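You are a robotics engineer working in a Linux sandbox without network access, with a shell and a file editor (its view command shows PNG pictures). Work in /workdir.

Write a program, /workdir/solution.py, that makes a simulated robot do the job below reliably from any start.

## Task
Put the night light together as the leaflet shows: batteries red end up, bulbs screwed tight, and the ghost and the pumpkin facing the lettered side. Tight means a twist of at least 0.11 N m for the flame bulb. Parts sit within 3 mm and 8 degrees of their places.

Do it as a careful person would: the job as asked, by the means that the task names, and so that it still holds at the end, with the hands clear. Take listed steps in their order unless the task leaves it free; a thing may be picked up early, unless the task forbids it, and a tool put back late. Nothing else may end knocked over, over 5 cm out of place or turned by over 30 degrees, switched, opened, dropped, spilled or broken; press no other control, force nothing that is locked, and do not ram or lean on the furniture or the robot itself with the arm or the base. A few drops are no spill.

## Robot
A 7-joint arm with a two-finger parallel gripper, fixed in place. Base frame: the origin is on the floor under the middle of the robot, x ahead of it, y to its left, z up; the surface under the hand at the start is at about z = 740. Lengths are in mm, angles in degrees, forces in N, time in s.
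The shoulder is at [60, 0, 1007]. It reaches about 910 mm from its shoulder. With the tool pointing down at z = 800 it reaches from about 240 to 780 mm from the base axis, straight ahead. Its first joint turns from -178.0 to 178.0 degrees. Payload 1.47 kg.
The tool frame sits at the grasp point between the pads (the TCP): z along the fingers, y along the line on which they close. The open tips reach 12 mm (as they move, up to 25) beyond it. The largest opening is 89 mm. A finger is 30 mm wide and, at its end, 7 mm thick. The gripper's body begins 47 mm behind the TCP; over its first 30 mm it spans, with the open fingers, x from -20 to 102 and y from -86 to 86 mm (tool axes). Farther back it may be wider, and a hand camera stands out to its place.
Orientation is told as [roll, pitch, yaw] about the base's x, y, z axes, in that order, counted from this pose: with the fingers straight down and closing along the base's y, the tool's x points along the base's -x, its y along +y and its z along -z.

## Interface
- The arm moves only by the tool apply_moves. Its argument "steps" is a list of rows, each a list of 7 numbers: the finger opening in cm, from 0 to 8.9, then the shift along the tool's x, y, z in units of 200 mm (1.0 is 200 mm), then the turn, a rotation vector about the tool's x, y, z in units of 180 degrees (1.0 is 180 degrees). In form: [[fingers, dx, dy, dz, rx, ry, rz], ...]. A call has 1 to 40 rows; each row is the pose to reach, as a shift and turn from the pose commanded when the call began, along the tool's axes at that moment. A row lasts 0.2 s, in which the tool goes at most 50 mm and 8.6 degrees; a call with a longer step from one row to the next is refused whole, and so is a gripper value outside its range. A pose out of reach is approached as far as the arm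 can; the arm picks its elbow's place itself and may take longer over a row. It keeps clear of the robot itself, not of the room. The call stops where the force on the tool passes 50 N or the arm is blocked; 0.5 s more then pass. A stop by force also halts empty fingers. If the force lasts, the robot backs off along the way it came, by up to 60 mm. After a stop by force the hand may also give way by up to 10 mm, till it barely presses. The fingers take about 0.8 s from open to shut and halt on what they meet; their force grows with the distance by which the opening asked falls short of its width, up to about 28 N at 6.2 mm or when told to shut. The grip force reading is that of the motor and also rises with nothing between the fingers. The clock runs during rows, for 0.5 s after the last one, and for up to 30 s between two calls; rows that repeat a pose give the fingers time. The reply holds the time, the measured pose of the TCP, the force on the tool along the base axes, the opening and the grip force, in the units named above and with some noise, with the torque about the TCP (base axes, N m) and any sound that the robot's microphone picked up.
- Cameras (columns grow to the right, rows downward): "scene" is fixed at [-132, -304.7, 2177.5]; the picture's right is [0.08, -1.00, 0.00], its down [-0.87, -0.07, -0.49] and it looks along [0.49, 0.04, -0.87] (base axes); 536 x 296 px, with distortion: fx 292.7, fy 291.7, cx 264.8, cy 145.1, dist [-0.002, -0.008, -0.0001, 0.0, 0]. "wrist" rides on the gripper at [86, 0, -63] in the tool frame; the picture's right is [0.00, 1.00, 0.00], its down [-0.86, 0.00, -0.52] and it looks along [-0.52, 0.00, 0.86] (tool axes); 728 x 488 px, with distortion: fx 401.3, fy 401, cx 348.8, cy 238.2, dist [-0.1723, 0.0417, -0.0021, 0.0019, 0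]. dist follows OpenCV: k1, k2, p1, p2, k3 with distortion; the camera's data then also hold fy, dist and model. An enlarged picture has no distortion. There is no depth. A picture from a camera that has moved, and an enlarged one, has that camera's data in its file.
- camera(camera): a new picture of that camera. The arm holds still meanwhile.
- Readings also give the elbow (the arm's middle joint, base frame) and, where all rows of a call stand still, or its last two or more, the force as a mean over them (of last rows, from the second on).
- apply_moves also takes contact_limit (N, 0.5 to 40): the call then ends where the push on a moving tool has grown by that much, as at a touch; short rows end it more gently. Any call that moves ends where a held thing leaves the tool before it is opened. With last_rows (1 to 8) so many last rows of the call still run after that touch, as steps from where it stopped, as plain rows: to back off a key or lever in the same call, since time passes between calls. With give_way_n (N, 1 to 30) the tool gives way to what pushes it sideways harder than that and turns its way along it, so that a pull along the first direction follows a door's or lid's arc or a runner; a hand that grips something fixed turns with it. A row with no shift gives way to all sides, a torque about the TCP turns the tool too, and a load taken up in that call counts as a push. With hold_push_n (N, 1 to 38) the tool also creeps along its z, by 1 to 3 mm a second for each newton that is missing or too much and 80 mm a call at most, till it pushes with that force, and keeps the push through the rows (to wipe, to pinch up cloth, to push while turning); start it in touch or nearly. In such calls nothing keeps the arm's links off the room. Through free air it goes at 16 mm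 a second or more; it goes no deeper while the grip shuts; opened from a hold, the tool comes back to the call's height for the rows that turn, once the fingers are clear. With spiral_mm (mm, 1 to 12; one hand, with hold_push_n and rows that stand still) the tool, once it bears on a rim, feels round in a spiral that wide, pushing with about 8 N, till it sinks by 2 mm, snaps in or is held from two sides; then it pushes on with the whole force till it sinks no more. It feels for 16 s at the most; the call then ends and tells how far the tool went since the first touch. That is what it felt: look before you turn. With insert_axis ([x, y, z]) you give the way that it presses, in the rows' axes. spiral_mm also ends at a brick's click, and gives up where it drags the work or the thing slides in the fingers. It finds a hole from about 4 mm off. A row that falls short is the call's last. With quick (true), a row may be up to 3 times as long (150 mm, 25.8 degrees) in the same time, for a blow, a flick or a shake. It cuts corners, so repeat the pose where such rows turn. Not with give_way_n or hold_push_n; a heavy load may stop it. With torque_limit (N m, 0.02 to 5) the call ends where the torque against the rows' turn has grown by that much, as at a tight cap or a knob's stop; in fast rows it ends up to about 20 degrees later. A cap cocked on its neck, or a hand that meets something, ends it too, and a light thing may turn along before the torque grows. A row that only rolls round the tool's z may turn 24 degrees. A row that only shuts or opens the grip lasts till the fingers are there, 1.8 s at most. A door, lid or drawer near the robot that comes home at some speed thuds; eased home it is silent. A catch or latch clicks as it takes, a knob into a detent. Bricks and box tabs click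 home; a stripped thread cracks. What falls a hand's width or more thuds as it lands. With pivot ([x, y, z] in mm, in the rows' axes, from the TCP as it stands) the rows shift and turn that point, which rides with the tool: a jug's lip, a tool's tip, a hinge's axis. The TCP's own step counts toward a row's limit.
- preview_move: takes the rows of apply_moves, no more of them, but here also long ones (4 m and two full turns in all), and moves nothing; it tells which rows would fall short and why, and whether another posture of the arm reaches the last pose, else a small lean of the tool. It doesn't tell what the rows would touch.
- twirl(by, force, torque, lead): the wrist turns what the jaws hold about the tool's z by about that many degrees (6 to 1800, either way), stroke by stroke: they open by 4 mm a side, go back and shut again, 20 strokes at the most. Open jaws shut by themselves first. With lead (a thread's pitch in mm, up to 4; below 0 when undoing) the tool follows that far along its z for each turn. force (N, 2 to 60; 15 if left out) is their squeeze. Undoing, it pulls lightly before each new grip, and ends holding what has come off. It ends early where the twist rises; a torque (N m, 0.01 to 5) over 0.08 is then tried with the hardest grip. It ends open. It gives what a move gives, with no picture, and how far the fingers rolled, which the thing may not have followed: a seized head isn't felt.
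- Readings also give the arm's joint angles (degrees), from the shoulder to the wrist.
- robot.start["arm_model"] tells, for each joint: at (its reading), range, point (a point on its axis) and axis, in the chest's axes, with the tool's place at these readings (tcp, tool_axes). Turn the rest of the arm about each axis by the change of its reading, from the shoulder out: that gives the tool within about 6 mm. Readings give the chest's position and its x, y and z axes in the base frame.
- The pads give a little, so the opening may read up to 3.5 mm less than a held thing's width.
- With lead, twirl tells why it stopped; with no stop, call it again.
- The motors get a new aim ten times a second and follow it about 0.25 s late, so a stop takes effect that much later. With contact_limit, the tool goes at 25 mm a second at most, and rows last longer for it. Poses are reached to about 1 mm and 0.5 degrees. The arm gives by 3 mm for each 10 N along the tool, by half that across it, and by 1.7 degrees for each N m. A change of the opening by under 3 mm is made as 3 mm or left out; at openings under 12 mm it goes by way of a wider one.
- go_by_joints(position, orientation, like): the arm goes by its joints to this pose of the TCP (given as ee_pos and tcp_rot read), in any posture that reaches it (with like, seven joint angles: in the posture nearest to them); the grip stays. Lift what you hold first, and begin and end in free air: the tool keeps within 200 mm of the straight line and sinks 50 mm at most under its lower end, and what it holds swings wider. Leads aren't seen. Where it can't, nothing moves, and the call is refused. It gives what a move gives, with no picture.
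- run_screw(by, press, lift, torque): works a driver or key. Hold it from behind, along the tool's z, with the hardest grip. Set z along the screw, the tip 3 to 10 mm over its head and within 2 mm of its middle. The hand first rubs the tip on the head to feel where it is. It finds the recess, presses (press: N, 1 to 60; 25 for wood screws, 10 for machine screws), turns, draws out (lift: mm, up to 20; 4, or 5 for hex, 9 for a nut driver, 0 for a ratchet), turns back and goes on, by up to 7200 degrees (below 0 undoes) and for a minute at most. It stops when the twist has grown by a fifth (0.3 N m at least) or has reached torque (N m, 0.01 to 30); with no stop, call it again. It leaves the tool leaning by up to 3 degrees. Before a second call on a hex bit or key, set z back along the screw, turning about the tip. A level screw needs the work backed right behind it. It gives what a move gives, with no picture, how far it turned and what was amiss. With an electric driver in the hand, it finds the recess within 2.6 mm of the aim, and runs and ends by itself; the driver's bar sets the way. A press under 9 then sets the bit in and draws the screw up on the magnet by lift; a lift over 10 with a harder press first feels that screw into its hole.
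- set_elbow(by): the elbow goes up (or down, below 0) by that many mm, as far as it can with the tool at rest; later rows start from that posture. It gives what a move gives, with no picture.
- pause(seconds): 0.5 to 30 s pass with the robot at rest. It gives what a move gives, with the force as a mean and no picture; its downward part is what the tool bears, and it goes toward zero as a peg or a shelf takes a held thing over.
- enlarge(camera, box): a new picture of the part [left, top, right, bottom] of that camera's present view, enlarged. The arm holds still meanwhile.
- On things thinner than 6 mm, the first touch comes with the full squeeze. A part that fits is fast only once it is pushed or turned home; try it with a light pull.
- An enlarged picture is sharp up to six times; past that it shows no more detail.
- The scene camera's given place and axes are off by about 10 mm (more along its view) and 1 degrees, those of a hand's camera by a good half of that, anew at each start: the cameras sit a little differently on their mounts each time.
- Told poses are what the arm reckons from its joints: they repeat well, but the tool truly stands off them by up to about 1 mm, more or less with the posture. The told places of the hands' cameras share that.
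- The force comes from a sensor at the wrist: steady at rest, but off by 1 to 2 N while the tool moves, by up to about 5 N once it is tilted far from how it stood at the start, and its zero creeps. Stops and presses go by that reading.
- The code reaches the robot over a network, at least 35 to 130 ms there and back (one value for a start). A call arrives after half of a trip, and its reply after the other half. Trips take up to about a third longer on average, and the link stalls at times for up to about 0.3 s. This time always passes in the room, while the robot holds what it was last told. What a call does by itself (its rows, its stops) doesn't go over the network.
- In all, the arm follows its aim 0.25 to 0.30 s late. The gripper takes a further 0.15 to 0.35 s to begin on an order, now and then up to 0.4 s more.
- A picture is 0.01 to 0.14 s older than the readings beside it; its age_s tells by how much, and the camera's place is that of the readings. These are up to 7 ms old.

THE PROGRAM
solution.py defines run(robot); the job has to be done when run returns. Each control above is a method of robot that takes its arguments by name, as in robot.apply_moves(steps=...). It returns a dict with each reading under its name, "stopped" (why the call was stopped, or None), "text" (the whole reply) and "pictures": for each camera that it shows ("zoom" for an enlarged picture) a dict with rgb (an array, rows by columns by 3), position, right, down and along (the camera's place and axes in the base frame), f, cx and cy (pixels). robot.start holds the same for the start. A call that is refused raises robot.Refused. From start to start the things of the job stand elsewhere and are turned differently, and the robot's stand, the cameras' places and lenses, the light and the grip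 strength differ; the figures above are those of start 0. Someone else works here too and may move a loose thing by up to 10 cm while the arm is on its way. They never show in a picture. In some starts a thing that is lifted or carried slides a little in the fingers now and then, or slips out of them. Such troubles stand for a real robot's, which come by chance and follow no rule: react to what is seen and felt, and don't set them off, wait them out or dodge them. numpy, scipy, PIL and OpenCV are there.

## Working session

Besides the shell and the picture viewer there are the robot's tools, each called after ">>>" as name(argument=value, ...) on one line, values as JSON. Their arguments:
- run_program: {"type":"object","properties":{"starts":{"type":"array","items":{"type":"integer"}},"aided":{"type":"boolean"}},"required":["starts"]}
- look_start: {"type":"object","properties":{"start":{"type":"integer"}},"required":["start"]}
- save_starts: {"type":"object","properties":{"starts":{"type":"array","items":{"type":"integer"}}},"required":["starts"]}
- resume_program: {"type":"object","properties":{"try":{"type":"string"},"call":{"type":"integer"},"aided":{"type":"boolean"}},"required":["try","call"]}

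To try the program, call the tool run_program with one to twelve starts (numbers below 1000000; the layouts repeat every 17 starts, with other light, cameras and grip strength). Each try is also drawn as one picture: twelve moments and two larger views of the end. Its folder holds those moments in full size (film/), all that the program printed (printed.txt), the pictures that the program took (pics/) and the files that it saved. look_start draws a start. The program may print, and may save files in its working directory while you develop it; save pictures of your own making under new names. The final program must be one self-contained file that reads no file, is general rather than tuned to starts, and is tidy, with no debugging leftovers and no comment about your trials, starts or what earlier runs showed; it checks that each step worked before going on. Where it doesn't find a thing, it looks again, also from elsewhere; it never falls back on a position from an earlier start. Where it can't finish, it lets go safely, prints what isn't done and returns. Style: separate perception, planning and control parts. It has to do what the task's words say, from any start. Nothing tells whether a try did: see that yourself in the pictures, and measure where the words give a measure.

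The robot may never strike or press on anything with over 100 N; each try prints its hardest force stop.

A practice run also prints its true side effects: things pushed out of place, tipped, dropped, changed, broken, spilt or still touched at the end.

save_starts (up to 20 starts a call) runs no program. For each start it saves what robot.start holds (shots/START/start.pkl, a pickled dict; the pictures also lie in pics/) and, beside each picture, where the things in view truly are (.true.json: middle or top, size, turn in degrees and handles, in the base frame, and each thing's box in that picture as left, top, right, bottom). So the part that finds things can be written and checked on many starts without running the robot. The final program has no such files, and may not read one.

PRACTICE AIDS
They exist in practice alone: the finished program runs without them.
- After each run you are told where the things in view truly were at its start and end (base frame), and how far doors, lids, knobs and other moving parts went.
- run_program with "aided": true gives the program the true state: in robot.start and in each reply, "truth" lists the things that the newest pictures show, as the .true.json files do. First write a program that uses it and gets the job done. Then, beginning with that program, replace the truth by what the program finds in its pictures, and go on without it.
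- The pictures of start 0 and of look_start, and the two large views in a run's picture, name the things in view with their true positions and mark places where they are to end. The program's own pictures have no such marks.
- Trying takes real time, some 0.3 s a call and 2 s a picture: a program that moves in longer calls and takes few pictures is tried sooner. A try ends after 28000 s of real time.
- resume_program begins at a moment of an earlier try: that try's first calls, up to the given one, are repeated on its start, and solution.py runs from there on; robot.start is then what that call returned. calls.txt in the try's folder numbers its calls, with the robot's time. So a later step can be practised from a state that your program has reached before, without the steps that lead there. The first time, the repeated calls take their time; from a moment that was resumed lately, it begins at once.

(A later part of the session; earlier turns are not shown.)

View /tmp/a.png

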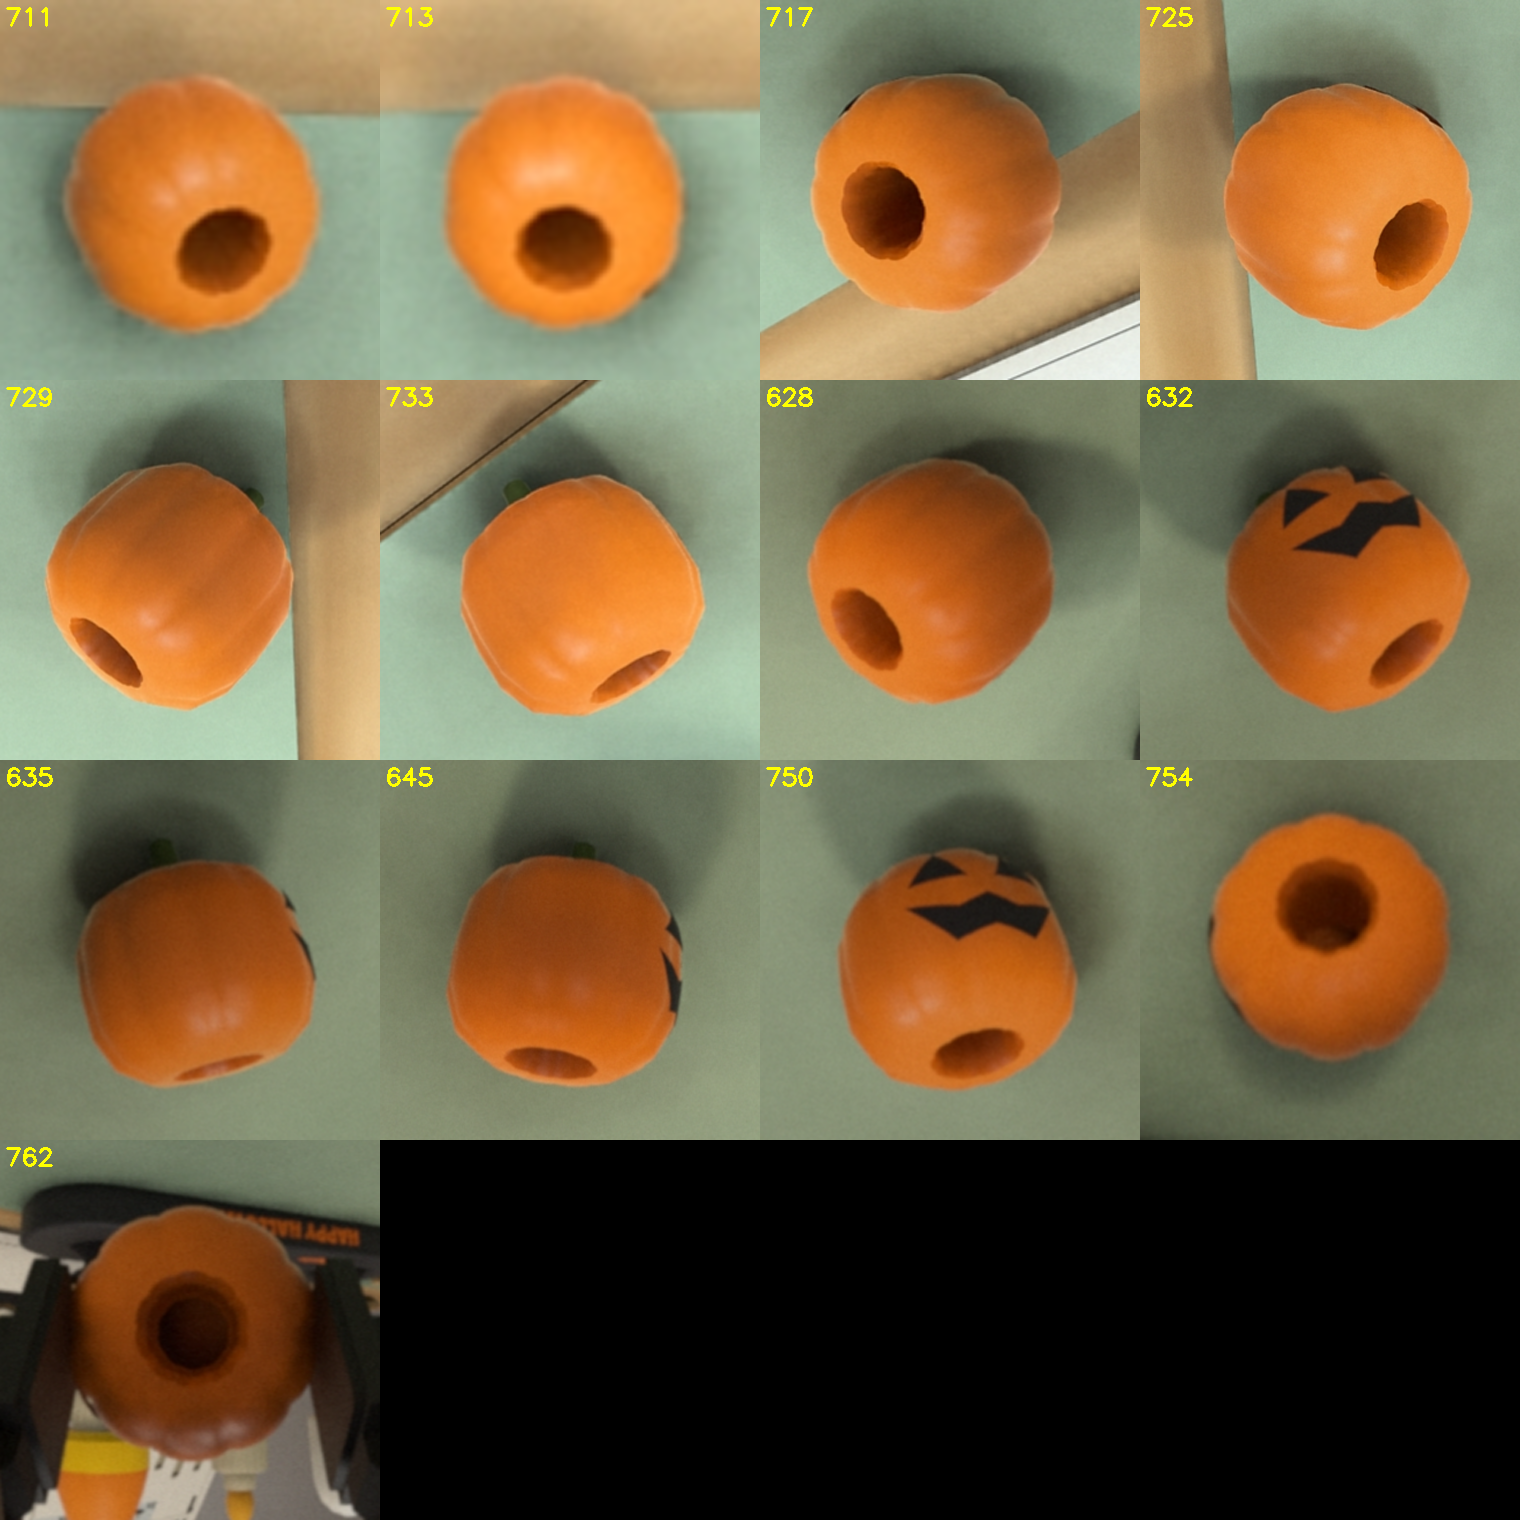

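```bash
cd /workdir; ls; wc -l src/*; cat dev/mk.sh; cat dev/drops.py; cat dev/trace.py; cat dev/replay.py
```

```text
__pycache__
dev
pics
runs
shots
solution.py
src
start0
   215 src/a_geom.py
   233 src/b_models.py
   244 src/c_view.py
    58 src/d1_mat.py
   417 src/d2_find.py
    76 src/e_calib.py
    63 src/f_kin.py
   154 src/g_plan.py
   269 src/h_grasp.py
   117 src/k_hand.py
    84 src/l_mover.py
   180 src/m_scout.py
   276 src/n_job.py
  2386 total
#!/bin/bash
cd /workdir; cat src/*.py "$@" > solution.py; python3 -m py_compile solution.py

# ---- development: deliberate drops, and a shifted belief about the stand ----
_RNG=[None]; _DROPPED=[]
_take=Assembler.take
def _dtake(self,grasp):
    if _RNG[0] is None: _RNG[0]=np.random.default_rng(int(abs(self.hand.robot.start['ee_pos'][1])*10))
    g=_RNG[0]; r=_take(self,grasp); k=grasp.thing.kind
    if r and k not in _DROPPED and grasp.fitting:
        _DROPPED.append(k)
        h=g.uniform(0,110); log('DROP',k,round(50+h))
        self.mover.shift(h*UP+1e-3)
        asked=self.hand.asked_opening; self.hand.asked_opening=asked+25
        d=level(g.uniform(0,360))*8+10*UP
        self.hand.send([self.hand.pose.shifted(i*d) for i in range(1,5)])
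        self.hand.asked_opening=asked
        self.mover._watch_load('dropped')
    elif r and grasp.fitting and g.random()<.12:
        W=self.world; old=W.stand; W.move_stand(old.turned(turn(UP,g.uniform(-20,20)),old.p).shifted(level(g.uniform(0,360))*g.uniform(20,90))); log('SHIFT stand belief',W.stand.p-old.p)
    return r
Assembler.take=_dtake


# ---- development tracing ----
import pickle, time, traceback
np.set_printoptions(suppress=True,precision=1,linewidth=200)
_L=open('dev.log','w'); _S={'n':0,'A':None,'t0':time.time(),'truth':None}; _SNAP=[]
def log(*a):
    A=_S['A']; print('%4d %5.0fs'%(_S['n'],A.hand.reply['clock'] if A else 0),*a,file=_L,flush=True)
_print=print
def print(*a,**k):
    if 'file' not in k: log('PRINT',*a)
    _print(*a,**k)
class _Robot:
    def __init__(s,r): s._r=r; s.start=r.start; s.Refused=r.Refused
    def __getattr__(s,k):
        f=getattr(s._r,k)
        def g(**kw):
            _S['n']+=1
            try: r=f(**kw)
            except s.Refused as e: _S['n']-=_S.get('uncount',0); log('REFUSED',k,str(e)[:150]); raise
            if r.get('truth'): _S['truth']=r['truth']
            st=r.get('stopped'); snd=[(a,b) for a,b in r.items() if 'sound' in a or 'heard' in a]
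            if st or snd: log('  stop',k,(st or '')[:90],r.get('ft_force'),snd or '')
            return r
        return g
def _pl(x):
    if isinstance(x,Pose): return ('P',x.p,x.R)
    if isinstance(x,Thing): return ('T',{k:_pl(v) for k,v in x.__dict__.items() if k!='shape'})
    if isinstance(x,list): return [_pl(v) for v in x]
    return x
def _state():
    A=_S['A']; return dict(n=_S['n'],world={k:_pl(v) for k,v in A.world.__dict__.items()},mount=_pl(A.hand.calibration.mount_error),balance=A.hand.calibration.balance,asked=A.hand.asked_opening,joints=A.hand.joints,tool=_pl(A.hand.pose),opening=A.hand.opening)
_view0=Hand._view
def _view(self,p):
    v=_view0(self,p)
    if _S['A'] and p is not self.first_picture: _SNAP.append(dict(_state(),pic={k:x for k,x in p.items() if k!='rgb'}))
    return v
Hand._view=_view
NAMES={'collar':'drip collar','battery':'battery','bulb':'flame bulb','ghost':'ghost shade','pumpkin':'pumpkin shade','corn':'candy corn shade'}
def _terr(t):
    T=[x for x in _S['truth'] or [] if x['name']==NAMES.get(t.kind)]
    if not T: return ''
    x=min(T,key=lambda x:np.linalg.norm(x['centre']-t.middle)); return 'err %s tilt %.0f/%.0f'%(t.middle-x['centre'],t.tilt,x['tilt'])+(' yaw %.0f'%wrap(heading(t.pose.R[:,0])-x['yaw']) if t.kind in FACES else '')
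def _wrapf(name,after,before=None,cls=None):
    f=getattr(cls,name) if cls else globals()[name]
    def g(*a,**k):
        b=before(*a,**k) if before else None
        r=f(*a,**k); after(r,b,*a); return r
    setattr(cls,name,g) if cls else globals().__setitem__(name,g)
_fo=fit_outline
def fit_outline(*a,**k):
    r=_fo(*a,**k); _S['share']=round(r[1],2); return r
def _pitch(h):
    e=h.R.T@UP; y=h.R.T@EY; return np.degrees(np.arctan2(e@np.cross(y,UP),-e[2]))
_wrapf('relocate',lambda r,b,v,w,t:log(' relocate',t.kind,r,_S['share'],t.pose.p-b.p,_terr(t)),lambda v,w,t:t.pose)
_wrapf('find_in_hand',lambda r,b,v,w,t:log(' in_hand',r,_S['share'],t.held.p-b.p,'%.1f'%angle_between(t.held.axis,b.axis)),lambda v,w,t:t.held)
_wrapf('follow_stand',lambda r,b,v,w:log(' stand',r,_S['share'],w.stand.p-b.p),lambda v,w:w.stand)
_wrapf('find_candle',lambda r,b,v,w,i:log(' candle',round(r[1],2),r[0].p-w.tube_top(i).p))
_wrapf('find_on_tube',lambda r,b,v,w,t,top:log(' on_tube',t.kind,r,_S['share'],top.local(t.pose.p),_terr(t)))
_wrapf('read_face',lambda r,b,v,w,t:log(' face',t.kind,r,'%.0f'%wrap(heading(t.pose.R[:,0])-heading(b.R[:,0])),_terr(t)),lambda v,w,t:t.pose)
_wrapf('find_stand',lambda r,b,v,w:log(' find_stand',len(v),_S.get('share'),r and (r.p,round(heading(r.R[:,0]),1))))
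_wrapf('vanished',lambda r,b,v,w:r and log(' vanished',[(t.kind,t.middle) for t in r]))
_wrapf('find_parts',lambda r,b,v,w,*a:log(' parts',len(v),[(t.kind,w.mat.local(t.middle)[:2].round().tolist(),round(t.tilt)) for t in w.things if t not in b and t.kind!='cup'],'missing',[k for k in KINDS if w.missing(k)]),lambda v,w,*a:list(w.things))
_wrapf('calibrate',lambda r,b,v,w:log(' calibrate',len(v),round(r,2),v[0].calibration.mount_error.p,turn_vector(v[0].calibration.mount_error.R),w.stand.p,w.stand.p-b.p),lambda v,w:w.stand)
_wrapf('next_grasp',lambda g,b,s,k,i:log('GRASP',k,i,g and (g.thing.kind,'fit' if g.fitting else 'PARK','cost %.1f skew %d lean %.0f pitch %.0f'%(g.cost,g.skew,angle_between(g.tool.axis,-UP),_pitch(g.held)),g.thing.middle)),cls=Planner)
_wrapf('grip',lambda r,b,s,g:log(' grip',s.hand.opening,s.hand.reply['grasp_force'],s.hand.pose.p-g.tool.p,s.hand.joints),cls=Mover)
_wrapf('untwist',lambda r,b,s,g:log(' untwist',b,s.hand.joints),lambda s,g:s.hand.joints,cls=Mover)
_wrapf('lower',lambda r,b,s,t,top:log(' lower',r,top.local(t.pose.p),s.hand.force,s.hand.joints),cls=Assembler)
_wrapf('twirl',lambda r,b,s,*a:log(' twirl',r,s.reply.get('fingers rolled'),s.pose.p-b.p),lambda s,*a:s.pose,cls=Hand)
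_STATES=[]
_wrapf('attempt',lambda *a:None,lambda s,k,i:(_STATES.append(_state()),log('STEP',k,i,'real %.0f cpu %.0f'%(time.time()-_S['t0'],time.process_time()))),cls=Assembler)
_init=Assembler.__init__
def _ainit(s,r): _init(s,r); _S['A']=s
Assembler.__init__=_ainit
_run=run
def run(robot):
    try: _run(_Robot(robot))
    except Exception: log(traceback.format_exc()); raise
    finally:
        pickle.dump(dict(snaps=_SNAP,states=_STATES,start={k:v for k,v in robot.start.items() if k!='pictures'}),open('snap.pkl','wb')); log('END real %.0f'%(time.time()-_S['t0']))
exec(open('/workdir/dev/tools.py').read())
def unpl(x):
    if isinstance(x,tuple) and x and isinstance(x[0],str) and x[0]=='P': return Pose(x[1],x[2])
    if isinstance(x,tuple) and x and isinstance(x[0],str) and x[0]=='T':
        t=Thing(x[1]['kind'],None); t.__dict__.update({k:unpl(v) for k,v in x[1].items()}); return t
    if isinstance(x,list): return [unpl(v) for v in x]
    return x
_C={}
def snaps(run):
    if run not in _C: _C[run]=pickle.load(open(glob.glob(f'/workdir/runs/{run}/snap.pkl')[0],'rb'))
    return _C[run]
def world_of(s):
    W=World(); W.__dict__.update({k:unpl(v) for k,v in s['world'].items()}); return W
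def snap(run,n,final=False):
    S=snaps(run)['snaps']; s=[x for x in S if x['n']==n][0]; c=S[-1] if final else s
    f=sorted((f for f in glob.glob(f'/workdir/runs/{run}/pics/*.png') if 'scene' not in f),key=lambda f:int(os.path.basename(f).split('_')[0]))[1+[x['n'] for x in S].index(n)]
    C=Calibration(); C.mount_error=unpl(c['mount']); C.balance=c['balance']
    return View(dict(s['pic'],rgb=cv2.imread(f)[...,::-1]),unpl(s['tool']),s['opening'],C),world_of(s)
def planner(run,W):
    st=snaps(run)['start']; m=ArmModel(st); v=snap(run,snaps(run)['snaps'][0]['n'])[0]
    return Planner(m,W,v.tool.inverse()@v.told)
def label(im,t): cv2.putText(im,str(t),(5,25),0,.8,(255,255,0),2); return im
```

```bash
cd /workdir; cat src/a_geom.py src/b_models.py src/c_view.py
```

```text
"""Assembles the night light: drip collars, batteries, flame bulbs, shades.

Parts: geometry and models, perception, planning, control, the job.
Lengths are in mm and angles in degrees, in the robot's base frame.
"""
from functools import cache, cached_property
from itertools import combinations, product
from typing import NamedTuple

import cv2
import numpy as np
from scipy.ndimage import gaussian_filter1d, map_coordinates
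from scipy.optimize import least_squares
from scipy.spatial.transform import Rotation

# =============================================================================
# Geometry and models
# =============================================================================

EX, EY, UP = np.eye(3)
TOOL_DOWN = np.diag([-1.0, 1.0, -1.0])

DESK_Z = 740.0
MAT_Z = 746.0
MAT_HALF = np.array([430.0, 160.0])


def unit(v):
    v = np.asarray(v, float)
    return v / np.maximum(np.linalg.norm(v, axis=-1, keepdims=True), 1e-12)


def turn(axis, degrees):
    return Rotation.from_rotvec(unit(axis) * degrees, degrees=True).as_matrix()


def turn_vector(R):
    return Rotation.from_matrix(R).as_rotvec(degrees=True)


def angle_between(a, b):
    return np.degrees(np.arccos(np.clip(np.sum(unit(a) * unit(b), axis=-1), -1, 1)))


def heading(v):
    return np.degrees(np.arctan2(v[1], v[0]))


def level(degrees):
    return np.array([np.cos(np.radians(degrees)), np.sin(np.radians(degrees)), 0.0])


def wrap(degrees):
    return (degrees + 180.0) % 360.0 - 180.0


def swing(a, b):
    """The least rotation that takes direction a to direction b."""
    axis = np.cross(a, b)
    if np.linalg.norm(axis) < 1e-9:
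        axis = np.cross(a, EY if abs(a[1]) < 0.9 else EX)
    return turn(axis, angle_between(a, b))


def box_distance(points, low, high):
    q = np.maximum(np.asarray(low) - points, points - np.asarray(high))
    return np.linalg.norm(np.maximum(q, 0), axis=-1) + np.minimum(q.max(axis=-1), 0)


def grid_points(xs, ys, zs):
    return np.stack(np.meshgrid(xs, ys, zs, indexing="ij"), -1).reshape(-1, 3)


def _ring(angles):
    return np.stack([np.cos(angles), np.sin(angles), np.zeros(len(angles))], 1)


CIRCLE = _ring(np.radians(np.arange(0, 360, 20)))


class Pose:
    """A place p and an orientation R."""

    def __init__(self, p=(0, 0, 0), R=None):
        self.p = np.array(p, float)
        self.R = np.eye(3) if R is None else np.array(R, float)

    def __matmul__(self, other):
        return Pose(self.p + self.R @ other.p, self.R @ other.R)

    def __call__(self, points):
        return np.asarray(points, float) @ self.R.T + self.p

    def local(self, points):
        return (np.asarray(points, float) - self.p) @ self.R

    def inverse(self):
        return Pose(-self.R.T @ self.p, self.R.T)

    def shifted(self, by):
        return Pose(self.p + by, self.R)

    def turned(self, R, about):
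        return Pose(about + R @ (self.p - about), R @ self.R)

    def upright(self):
        return Pose(self.p, swing(self.axis, UP) @ self.R)

    def close_to(self, other, distance, degrees):
        return (np.linalg.norm(other.p - self.p) < distance
                and np.linalg.norm(turn_vector(self.R.T @ other.R)) < degrees)

    @property
    def axis(self):
        return self.R[:, 2]


class Shape:
    """A solid of revolution about z.

    The profile runs counter-clockwise through (radius, height, paint, rim): the paint
    is that of the band up to the next corner; a rim shows as a line from any side.
    """

    CELL, MARGIN = 0.25, 6.0

    def __init__(self, *profile):
        self.corners = np.array([row[:2] for row in profile], float)
        self.paints = [row[2] for row in profile]
        self.rims = [len(row) > 3 for row in profile]
        self.bands = np.roll(self.corners, -1, axis=0) - self.corners
        self.normals = unit(self.bands[:, ::-1] * [1, -1])
        self.radius = self.corners[:, 0].max()
        self.low, self.height = self.corners[:, 1].min(), self.corners[:, 1].max()
        self.middle = np.array([0, 0, (self.low + self.height) / 2])
        self.reach = np.hypot(self.corners[:, 0], self.corners[:, 1] - self.middle[2]).max()
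        self.cloud = self.surface(4.0)[0]

    def rest_height(self, tilt):
        """The height of the middle over a surface on which the shape lies at this tilt."""
        down = [np.sin(np.radians(tilt)), -np.cos(np.radians(tilt))]
        return ((self.corners - [0, self.middle[2]]) @ down).max()

    def side_radius(self, heights):
        rising = [i for i, band in enumerate(self.bands) if band[1] > 0 and self.paints[i]]
        side = self.corners[rising[0]:rising[-1] + 2]
        return np.interp(heights, side[:, 1], side[:, 0])

    @cached_property
    def _field(self):
        r = np.arange(0, self.radius + self.MARGIN, self.CELL)
        h = np.arange(self.low - self.MARGIN, self.height + self.MARGIN, self.CELL)
        grid = np.stack(np.meshgrid(r, h, indexing="ij"), -1)
        nearest = np.full(grid.shape[:2], np.inf)
        inside = np.zeros(grid.shape[:2], bool)
        for corner, band in zip(self.corners, self.bands):
            if corner[0] == 0 and band[0] == 0:
                continue
            d = grid - corner
            t = np.clip(d @ band / (band @ band), 0, 1)
            nearest = np.minimum(nearest, np.linalg.norm(d - t[..., None] * band, axis=-1))
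            if band[1]:
                t = (d[..., 1] + 1e-6) / band[1]
                inside ^= (t >= 0) & (t < 1) & (d[..., 0] < t * band[0])
        return np.where(inside, -nearest, nearest)

    def distance(self, points):
        """Signed distance of points (in the shape's frame) from the surface."""
        at = np.stack([np.hypot(points[..., 0], points[..., 1]),
                       points[..., 2] - self.low + self.MARGIN]) / self.CELL
        top = np.reshape(self._field.shape, (2,) + (1,) * (at.ndim - 1)) - 1
        kept = np.clip(at, 0, top)
        near = map_coordinates(self._field, kept, order=1, mode="nearest")
        beyond = np.linalg.norm(at - kept, axis=0) * self.CELL
        return np.where(beyond > 0, np.hypot(near + 0.7 * beyond, 0.7 * beyond), near)

    def surface(self, spacing):
        """Points spread over the surface, with their normals and paints."""
        points, normals, paints = [], [], []
        for corner, band, normal, paint in zip(self.corners, self.bands, self.normals,
                                               self.paints):
            count = max(1, round(np.linalg.norm(band) / spacing))
            for t in (np.arange(count) + 0.5) / count if paint else ():
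                r, h = corner + t * band
                n = max(3, round(2 * np.pi * r / spacing))
                ring = _ring((np.arange(n) + t) * 2 * np.pi / n)
                points.append(r * ring + h * UP)
                normals.append(normal[0] * ring + normal[1] * UP)
                paints += [paint] * n
        return np.vstack(points), np.vstack(normals), np.array(paints)

    def outline(self, eye, spacing):
        """Points and tangents of the rims and contours for an eye in the shape's frame."""
        points, tangents = [], []
        for i, ((r, h), band, normal) in enumerate(zip(self.corners, self.bands, self.normals)):
            if r > 0 and (self.paints[i] or self.paints[i - 1]):
                n = max(8, round(2 * np.pi * r / spacing))
                ring = _ring(np.arange(n) * 2 * np.pi / n)
                sight = np.stack([ring @ eye - r, np.full(n, eye[2] - h)], 1)
                keep = self.rims[i] | ((sight @ normal > 0) != (sight @ self.normals[i - 1] > 0))
                points.append(r * ring[keep] + h * UP)
                tangents.append(np.cross(UP, ring[keep]))
            if not self.paints[i] or normal[0] < 0.05:
                continue
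            cosine = (r - normal[1] * (eye[2] - h) / normal[0]) / max(np.hypot(*eye[:2]), 1e-6)
            if abs(cosine) < 1:
                n = max(1, round(np.linalg.norm(band) / spacing))
                along = (r, h) + ((np.arange(n) + 0.5) / n)[:, None] * band
                sides = np.arctan2(eye[1], eye[0]) + np.arccos(cosine) * np.array([-1, 1])
                for out in _ring(sides):
                    points.append(along[:, :1] * out + along[:, 1:] * UP)
                    tangents.append(np.tile(unit(band[0] * out + band[1] * UP), (n, 1)))
        return np.vstack(points), np.vstack(tangents)


RIM = True
SHAPES = {
    "collar": Shape((11.74, 0, "gold", RIM), (22, 0, "gold"), (26.95, 3.7, "gold"),
                    (26.95, 4.1, "gold"), (22, 1.5, "gold"), (16.45, 1.5, "gold"),
                    (16.45, 16.6, "gold"), (15.5, 17.4, "gold"), (11.74, 17.4, "gold", RIM)),
    "battery": Shape((0, 0, "white"), (6.3, 0, "white"), (6.97, 0.7, "blue", RIM),
                     (6.97, 38.5, "red", RIM), (6.97, 47.9, "white", RIM), (6.5, 48.7, "white"),
                     (2.5, 48.7, None), (2.5, 50, None), (0, 50, None)),
    "bulb": Shape((0, 20, None), (12.6, 20, None), (12.6, 0, "white", RIM),
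                  (15.15, 0, "white", RIM), (15.47, 2, "white"), (15.47, 21.2, "white"),
                  (14.7, 23.8, "white"), (8.5, 23.8, "white"), (8.5, 34, "white", RIM),
                  (6.1, 34, "gold"), (7.95, 40.9, "gold"), (6.65, 48, "gold"),
                  (0.8, 59.7, "gold"), (0, 59.7, None)),
    "ghost": Shape((0, 40, None), (10, 40, None), (10, 0, "white", RIM), (22, 0, "white"),
                   (23.3, 1, "white"), (22.3, 21.2, "white"), (20.9, 39.4, "white"),
                   (17.2, 50.6, "white"), (11.25, 56.8, "white"), (5.7, 59.4, "white"),
                   (0, 60, None)),
    "pumpkin": Shape((0, 40, None), (10, 40, None), (10, 0, "orange", RIM), (18, 0, "orange"),
                     (24.7, 8.5, "orange"), (26.9, 20.4, "orange"), (25.2, 33.7, "orange"),
                     (22.1, 39.7, "orange"), (12, 46, "orange"), (3.8, 46, "green"),
                     (2.9, 55.6, "green"), (0, 55.6, None)),
    "corn": Shape((0, 40, None), (10, 40, None), (10, 0, "gold", RIM), (22, 0, "gold"),
                  (23.5, 1.4, "gold"), (24, 16.2, "orange", RIM), (20.4, 30.6, "orange"),
                  (16, 42.7, "white", RIM), (10.7, 54.4, "white"), (4, 61.6, "white"),
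                  (0, 61.6, None)),
    "cup": Shape((0, 0, None), (14, 0, "wood", RIM), (14, 16, "wood", RIM),
                 (7.7, 16, None, RIM), (7.7, 1, None), (0, 1, None)),
}


class Kind(NamedTuple):
    count: int
    paint: str  # the paint by which it is spotted
    rests: tuple  # the tilts at which it comes to rest
    width: float = 0.0  # between the pads
    band: tuple = ()  # lowest, best and highest height at which the pads hold it
    heights: tuple = ()  # of its foot over the tube's top: entering, engaged, let go, seated


KINDS = {
    "collar": Kind(3, "gold", (0, 180), 33, (3, 12, 17), (0, -20, -61.8, -61.8)),
    "battery": Kind(3, "blue", (0, 90, 180), 14, (2, 42, 48), (0, -18, -43, -43)),
    "bulb": Kind(3, "white", (0, 90, 110), 31, (2, 13, 21), (6, -3.5, -6, -12)),
    "ghost": Kind(1, "white", (0, 94), 46, (10, 19, 28), (48, 18.5, 12.2, 12.2)),
    "pumpkin": Kind(1, "orange", (0, 90, 150), 53, (12, 19, 27), (48, 18.5, 12.2, 12.2)),
    "corn": Kind(1, "orange", (0, 105), 48, (5, 12, 19), (48, 18.5, 12.2, 12.2)),
    "cup": Kind(3, "wood", (0,)),
}

THREAD_PITCH = 2.0
TIGHTENING_TORQUE = 0.2  # N m, with a good margin over the 0.11 that is asked for

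# The dark marks on one half of each face, as polygons of (degrees from the middle, height).
FACES = {
    "ghost": [(19.7, 32.7) + CIRCLE[:, :2] * (9.8, 5.7), (0, 18.3) + CIRCLE[:, :2] * (11, 5.9)],
    "pumpkin": [np.array([(8, 27), (36, 27), (19.5, 37.6)]),
                np.array([(0, 22.3), (15.5, 18.9), (38.5, 22.2), (19, 9.8), (0, 12.4)])],
}

TUBE = Shape((0, -61.8, None), (11.2, -61.8, "white", RIM), (11.2, -2.0, "white"),
             (10.1, 0, "white"), (8.6, 0, None, RIM), (8.6, -46, None), (0, -46, None))
POST = Shape((0, -30, None), (14, -30, "dark"), (19.5, -20, "dark"), (16, 0, "dark"), (0, 0, None))
STAND_HALF, STAND_THICKNESS = np.array([125.0, 45.0]), 20.0
# In the stand's frame the lettered side is -y; the tubes run from left to right as seen from it.
TUBE_TOPS = np.array([[-80, 0, 102.0], [0, 0, 127.0], [80, 0, 102.0]])
BATS = np.array([[-40, -27, STAND_THICKNESS], [40, -27, STAND_THICKNESS]])
STAND_BODY = [(TUBE, Pose(top)) for top in TUBE_TOPS]

# The leaflet's frame lies in the middle of its foot, with y away from the reader.
LEAFLET_HALF_WIDTH, LEAFLET_TOP = 210.0, np.array([0.0, 140.0, 265.0])


def tip_depth(opening):
    """How far the finger tips stand beyond the TCP at this opening."""
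    return np.sqrt(55.0 ** 2 - (opening / 2 - 9.0) ** 2) - 30.0


def finger_boxes(opening):
    """The fingers as boxes (low and high corner) in the tool frame."""
    tip, inner = tip_depth(opening), opening / 2
    boxes = []
    for half_width, thick, start, end in ((15, 7, 0, 45), (12, 13, 11, 45), (17, 24, 40, 60)):
        for y in ((inner, inner + thick), (-inner - thick, -inner)):
            boxes.append(((-half_width, y[0], tip - end), (half_width, y[1], tip - start)))
    return boxes


def hand_boxes(opening):
    """Fingers, links, palm, body, camera, its bar and the box behind, grown by safety margins."""
    inner, wide = max(opening / 2, 12), max(opening / 2 + 42, 62)
    links = max(tip_depth(opening) - 57, -40)
    rest = [((-20, inner, -95), (20, wide, links)), ((-20, -wide, -95), (20, -inner, links)),
            ((-20, -wide, -95), (20, wide, -45)), ((-38, -54, -250), (38, 54, -75)),
            ((68, -16, -88), (103, 16, -46)), ((30, -10, -125), (85, 10, -62)),
            ((-70, -20, -135), (-30, 20, -77))]
    boxes = np.array(finger_boxes(opening) + rest, float)
    margins = np.array([0, 0, 0.5, 0.5, 1, 1, 1, 1, 1, 3, 2, 2, 3])[:, None]
    return boxes[:, 0] - margins, boxes[:, 1] + margins


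class Thing:
    """A part, or a cup of the mat. A face looks along -y of the pose."""

    def __init__(self, kind, pose):
        self.kind, self.shape, self.pose = kind, SHAPES[kind], pose
        self.tube = None  # the tube that it was put on
        self.held = None  # its pose in the tool's frame, while the hand holds it
        self.face_known = kind not in FACES
        self.tight = kind != "bulb"
        self.checked = False  # seen to sit in its place
        self.parked = False  # put down on the mat for a better grasp
        self.failures = []  # the tool's orientations in which taking it has failed

    @property
    def middle(self):
        return self.pose(self.shape.middle)

    @property
    def tilt(self):
        return angle_between(self.pose.axis, UP)

    @property
    def body(self):
        return [(self.shape, Pose())]

    @property
    def cloud(self):
        return self.pose(self.shape.cloud)


class World:
    """What is known of the desk."""

    def __init__(self):
        self.mat = self.stand = self.leaflet = None
        self.things = []
        self.losses = []  # where things were last seen that have to be found again
< truncated lines 353-374 >
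...turn [thing for thing in self.things
                if thing.tube is None and thing.held is None and kind in (None, thing.kind)]

    def on_tube(self, tube, kind=None):
        return [thing for thing in self.things if thing.tube == tube and kind in (None, thing.kind)]

    def perched(self, thing):
        """Whether a thing sits well above the desk, as on a tube."""
        return (thing.cloud[:, 2] - self.support(thing.cloud)).min() > 12

    def tube_top(self, tube):
        return self.stand @ Pose(TUBE_TOPS[tube])

    def missing(self, kind):
        return KINDS[kind].count - sum(thing.kind == kind for thing in self.things)

    @property
    def complete(self):
        return not any(self.missing(kind) for kind in KINDS if kind != "cup")

    def move_stand(self, pose):
        """Gives the stand a new pose; what sits on it goes along."""
        for thing in self.things:
            if thing.tube is not None:
                thing.pose = pose @ self.stand.inverse() @ thing.pose
        self.stand = pose

    def near_mat(self, points, margin):
        return np.all(np.abs(self.mat.local(points)[..., :2]) < MAT_HALF + margin, axis=-1)

    def support(self, points, slack=0.0):
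        """The height of the desk, the mat or the stand's plate under these points."""
        if self.mat is None:
            return np.full(np.shape(points)[:-1], MAT_Z)
        height = np.where(self.near_mat(points, slack), MAT_Z, DESK_Z)
        if self.stand is not None:
            on_plate = plate_distance(self.stand.local(points)) < slack
            height = np.where(on_plate, MAT_Z + STAND_THICKNESS, height)
        return height

    def solids(self, without=()):
        solids = [(thing.shape, thing.pose) for thing in self.things
                  if thing not in without and thing.held is None]
        if self.stand is not None:
            solids += [(TUBE, self.stand @ Pose(top)) for top in TUBE_TOPS]
            solids += [(POST, self.stand @ Pose(top + TUBE.low * UP)) for top in TUBE_TOPS]
        return solids

    def obstacles(self, without=()):
        """Points on everything that stands on the desk."""
        clouds = [np.zeros((0, 3))]
        clouds += [pose(shape.cloud) for shape, pose in self.solids(without)]
        if self.stand is not None:
            clouds.append(self.stand(plate_points(4.0)))
        if self.leaflet is not None:
            clouds.append(self.leaflet(leaflet_points(10.0, margin=2.0)))
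        return np.vstack(clouds)


def plate_distance(points):
    """The level distance of points (in the stand's frame) from the rounded plate."""
    return box_distance(points[..., :2], 25 - STAND_HALF, STAND_HALF - 25) - 25


def plate_points(spacing):
    xs, ys = (np.linspace(-half, half, round(2 * half / spacing) + 1) for half in STAND_HALF)
    points = grid_points(xs, ys, [STAND_THICKNESS])
    return points[plate_distance(points) < 0.1]


def leaflet_points(spacing, margin=0.0):
    half, length = LEAFLET_HALF_WIDTH + margin, np.linalg.norm(LEAFLET_TOP) + margin
    sheet = grid_points(np.linspace(-half, half, round(2 * half / spacing) + 1),
                        np.linspace(0, length, round(length / spacing) + 1), [0])
    return sheet[:, :1] * EX + sheet[:, 1:2] * unit(LEAFLET_TOP) - margin * EY
# =============================================================================
# Perception
# =============================================================================

# Mean and spread of log(red / green), log(green / blue) and log(brightness) for each paint,
# with the white balance that gives the mat its own colour.
MAT_COLOUR = np.array([140.0, 155.0, 128.0])
PAINTS = {
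    "mat": ((-0.10, 0.17, 5.0), (0.022, 0.025, 0.35)),
    "wood": ((0.22, 0.37, 4.9), (0.04, 0.06, 0.35)),
    "white": ((0.05, 0.14, 5.25), (0.035, 0.05, 0.3)),
    "gold": ((0.27, 0.92, 4.4), (0.10, 0.23, 0.55)),
    "orange": ((0.58, 0.92, 4.65), (0.07, 0.22, 0.3)),
    "blue": ((-0.16, -0.28, 4.1), (0.12, 0.12, 0.35)),
    "red": ((0.75, 0.13, 4.45), (0.2, 0.13, 0.3)),
    "green": ((-0.05, 0.62, 4.15), (0.1, 0.13, 0.3)),
    "dark": ((0.03, 0.02, 3.9), (0.05, 0.06, 0.4)),
}
LAYERS = list(PAINTS) + ["print"]


def log_colour(rgb, blur):
    r, g, b = np.moveaxis(np.log(cv2.GaussianBlur(np.float32(rgb), (0, 0), blur) + 15), -1, 0)
    return np.stack([r - g, g - b, (r + g + b) / 3])


def paint_layers(rgb, balance):
    """For each pixel, how likely it shows each paint; 'print' is all but mat and wood."""
    colour = log_colour(rgb * balance, 0.7)
    likely = [(1 + sum(((c - m) / s) ** 2 for c, m, s in zip(colour, mean, spread)) / 5) ** -4
              / float(np.prod(spread)) for mean, spread in PAINTS.values()]
    total = sum(likely) + 1.0
    layers = [each / total for each in likely]
    return np.stack(layers + [1 - layers[0] - layers[1]])


class Calibration:
    """How the wrist camera truly sits on its mount, and how it renders colours."""

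    def __init__(self):
        self.mount_error = Pose()
        self.balance = np.ones(3)


class View:
    """A picture of the wrist camera."""

    def __init__(self, picture, tool, opening, calibration):
        self.rgb = np.ascontiguousarray(picture["rgb"])
        self.size = np.array(self.rgb.shape[1::-1])
        self.f = np.array([picture["f"], picture.get("fy", picture["f"])])
        self.centre = np.array([picture["cx"], picture["cy"]])
        self.dist = np.array(picture.get("dist", np.zeros(5)), float)
        axes = np.array([picture["right"], picture["down"], picture["along"]]).T
        self.told = Pose(picture["position"], Rotation.from_matrix(axes).as_matrix())
        self.tool, self.opening, self.calibration = tool, opening, calibration

    @property
    def camera(self):
        return self.told @ self.calibration.mount_error

    @property
    def eye(self):
        return self.camera.p

    def project(self, points):
        q = self.camera.local(points)
        depth = np.maximum(q[..., 2], 1e-3)
        x, y = np.clip(q[..., 0] / depth, -1.6, 1.6), np.clip(q[..., 1] / depth, -1.6, 1.6)
        k1, k2, p1, p2 = self.dist[:4]
        r2 = x * x + y * y
        radial = 1 + k1 * r2 + k2 * r2 * r2
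        return np.stack([x * radial + 2 * p1 * x * y + p2 * (r2 + 2 * x * x),
                         y * radial + 2 * p2 * x * y + p1 * (r2 + 2 * y * y)],
                        -1) * self.f + self.centre

    def directions(self, pixels):
        """Unit rays through these pixels, in the camera's frame."""
        K = np.array([[self.f[0], 0, self.centre[0]], [0, self.f[1], self.centre[1]], [0, 0, 1]])
        flat = cv2.undistortPointsIter(np.asarray(pixels, float).reshape(-1, 1, 2), K, self.dist,
                                       None, None, (cv2.TERM_CRITERIA_COUNT, 20, 0))[:, 0]
        return unit(np.c_[flat, np.ones(len(flat))])

    def on_level(self, pixels, z):
        """Where the rays through these pixels meet the height z."""
        rays = self.directions(pixels) @ self.camera.R.T
        return self.eye + rays * ((z - self.eye[2]) / np.minimum(rays[:, 2], -1e-3))[:, None]

    def framed(self, pixels, border=2):
        return np.all((pixels >= border) & (pixels <= self.size - 1 - border), axis=-1)

    def behind_fingers(self, points, margin=1.0):
        eye = self.tool.local(self.eye)
        rays = self.tool.local(points) - eye
        rays = np.where(np.abs(rays) < 1e-9, 1e-9, rays)
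        hidden = np.zeros(rays.shape[:-1], bool)
        for low, high in finger_boxes(self.opening):
            t1 = (np.array(low) - margin - eye) / rays
            t2 = (np.array(high) + margin - eye) / rays
            enter, leave = np.minimum(t1, t2).max(-1), np.maximum(t1, t2).min(-1)
            hidden |= (enter < leave) & (enter < 1) & (leave > 0)
        return hidden

    def sees(self, points, solids=(), margin=1.0):
        """Which points lie in the picture, hidden neither by the fingers nor by these solids."""
        seen = self.framed(self.project(points)) & ~self.behind_fingers(points, margin)
        rays = unit(self.eye - points)
        for shape, pose in solids:
            to_middle = pose(shape.middle) - points
            along = np.sum(to_middle * rays, axis=1)
            near = seen & (along > -shape.reach) & (
                np.sum(to_middle ** 2, axis=1) - along ** 2 < shape.reach ** 2)
            if near.any():
                first = np.maximum(along[near] - shape.reach, 0.5)[:, None]
                t = first + (along[near, None] + shape.reach - first) * np.linspace(0, 1, 50) ** 1.3
                march = points[near, None] + t[..., None] * rays[near, None]
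                seen[near] = shape.distance(pose.local(march)).min(axis=1) > -0.12
        return seen

    def silhouette(self, clouds, margin):
        """A mask of the pixels that these convex clouds cover, grown by a margin in mm."""
        mask = np.zeros(self.rgb.shape[:2], np.uint8)
        for cloud in clouds:
            q = self.camera.local(cloud)
            shown = (q[:, 2] > 5) & (np.abs(q[:, :2]).max(axis=1) < 1.6 * q[:, 2])
            if shown.sum() > 2:
                hull = cv2.convexHull(self.project(cloud[shown]).round().astype(np.int32))
                cv2.fillConvexPoly(mask, hull, 1)
                width = 2 * margin * self.f[0] / np.median(q[shown, 2])
                cv2.polylines(mask, [hull], True, 1, int(np.clip(width, 1, 200)))
        return mask > 0

    @cached_property
    def finger_mask(self):
        corners = grid_points(*[np.linspace(0, 1, 4)] * 3)
        return self.silhouette([self.tool(low + corners * np.subtract(high, low))
                                for low, high in finger_boxes(self.opening)], 1.0)

    @cached_property
    def contrast(self):
        """Brightness and two colour differences."""
        mix = np.array([[0.33, 0.33, 0.33], [1.2, -1.2, 0], [0.5, 0.5, -1.0]], np.float32)
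        return cv2.GaussianBlur(self.rgb.astype(np.float32) @ mix.T, (0, 0), 0.8)

    @cached_property
    def paints(self):
        return paint_layers(self.rgb, self.calibration.balance)

    def paint(self, *names):
        return sum(self.paints[LAYERS.index(name)] for name in names)


def sample(image, pixels):
    at = pixels.astype(np.float32)
    return cv2.remap(image, at[..., 0], at[..., 1], cv2.INTER_LINEAR,
                     borderMode=cv2.BORDER_REPLICATE)


class Edges:
    """The outline of a body in one view, with the picture's edges found across it."""

    def __init__(self, view, body, pose, others, span):
        solids = [(shape, pose @ place) for shape, place in body]
        pixel = np.linalg.norm(solids[0][1].p - view.eye) / view.f[0]
        points, tangents = [], []
        for shape, place in solids:
            p, t = shape.outline(place.local(view.eye), max(1.0, 2 * pixel))
            points.append(place(p))
            tangents.append(t @ place.R.T)
        points, tangents = np.vstack(points), np.vstack(tangents)
        across = np.cross(unit(points - view.eye), tangents)
        keep = np.linalg.norm(across, axis=1) > 0.15
        keep[keep] = view.sees(points[keep], solids + list(others))
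        self.pixel, self.eye = pixel, view.eye
        self.start, self.across = points[keep], unit(across[keep])
        self.points = pose.local(self.start)
        self.offsets = self.strength = np.zeros((0, 1))
        if keep.any():
            paints = {paint for shape, _ in body for paint in shape.paints if paint in PAINTS}
            self._search(view, tangents[keep], span, view.paint(*paints))

    def _search(self, view, tangents, span, own_paint):
        step = max(0.7 * self.pixel, span / 40)
        offsets = np.arange(-np.ceil(span / step) - 2, np.ceil(span / step) + 3) * step
        line = self.start[:, None] + offsets[:, None] * self.across[:, None]
        side = max(0.3, self.pixel) * tangents[:, None]
        colour = sum(sample(view.contrast, view.project(line + k * side)) for k in (-1, 0, 1)) / 3
        slope = np.linalg.norm(colour[:, 2:] - colour[:, :-2], axis=2)
        before, here, after = slope[:, :-2], slope[:, 1:-1], slope[:, 2:]
        peak = (here >= before) & (here > after) & (here > 4.0)
        peak &= view.framed(view.project(line[:, 2:-2]))
        shift = 0.5 * (before - after) / np.minimum(before - 2 * here + after, -1e-6)
        self.offsets = offsets[2:-2] + step * np.clip(shift, -0.5, 0.5)
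        aside = 2.5 * step * self.across[:, None]
        own = np.maximum(*(sample(own_paint, view.project(line[:, 2:-2] + k * aside))
                           for k in (-1, 1)))
        self.strength = np.where(peak, here / (here + 25.0) * np.minimum(0.15 + 1.2 * own, 1), 0.0)

    def match(self, pose, spread):
        """Each outline point's gap to its likeliest edge, and how much that counts."""
        moved = np.sum((pose(self.points) - self.start) * self.across, axis=1)
        gaps = self.offsets - moved[:, None]
        weight = self.strength / (1 + (gaps / max(spread, 0.7 * self.pixel)) ** 2) ** 2
        rows, best = np.arange(len(gaps)), weight.argmax(axis=1)
        return gaps[rows, best], weight[rows, best]


def fit_outline(views, body, pose, prior, others=(), spans=(4.0, 2.0, 1.0)):
    """Moves a body, a list of (shape, place), until its outline lies on the views' edges.

    prior(pose) gives misfits, in standard deviations, with what else is known.
    Returns the pose and the share of the outline that found an edge.
    """
    middle = np.mean([place(shape.middle) for shape, place in body], axis=0)
    round_body = all(np.hypot(*place.p[:2]) < 5 for _, place in body)

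    def nudged(base, d):
        return base.turned(Rotation.from_rotvec(d[3:]).as_matrix(), base(middle)).shifted(d[:3])

    for span in spans:
        edges = [Edges(view, body, pose, others, 1.3 * span) for view in views]
        edges = [e for e in edges if len(e.points)]
        if not edges:
            return pose, 0.0
        for spread in span * np.array([1, 0.8, 0.6, 0.45, 0.35, 0.28, 0.25]):
            misfit = prior(pose)
            J = np.stack([(prior(nudged(pose, d)) - misfit) / 1e-4 for d in 1e-4 * np.eye(6)], 1)
            H = J.T @ J + np.diag([0.05, 0.05, 0.05, 30, 30, 30])
            H[3:, 3:] += 1e9 * round_body * np.outer(pose.axis, pose.axis)
            g = -J.T @ misfit
            for e in edges:
                gaps, weight = e.match(pose, spread)
                J = np.c_[e.across, np.cross(pose(e.points) - pose(middle), e.across)]
                weight = weight / (0.25 ** 2 + e.pixel ** 2 + 0.2 * spread ** 2)
                H += J.T @ (J * weight[:, None])
                g += J.T @ (weight * gaps)
            pose = nudged(pose, np.linalg.solve(H, g))
    found = []
    for e in edges:
        gaps, weight = e.match(pose, 0.4)
        found.append((np.abs(gaps) < max(0.45, e.pixel)) & (weight > 0.05))
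    return pose, float(np.concatenate(found).mean())
```

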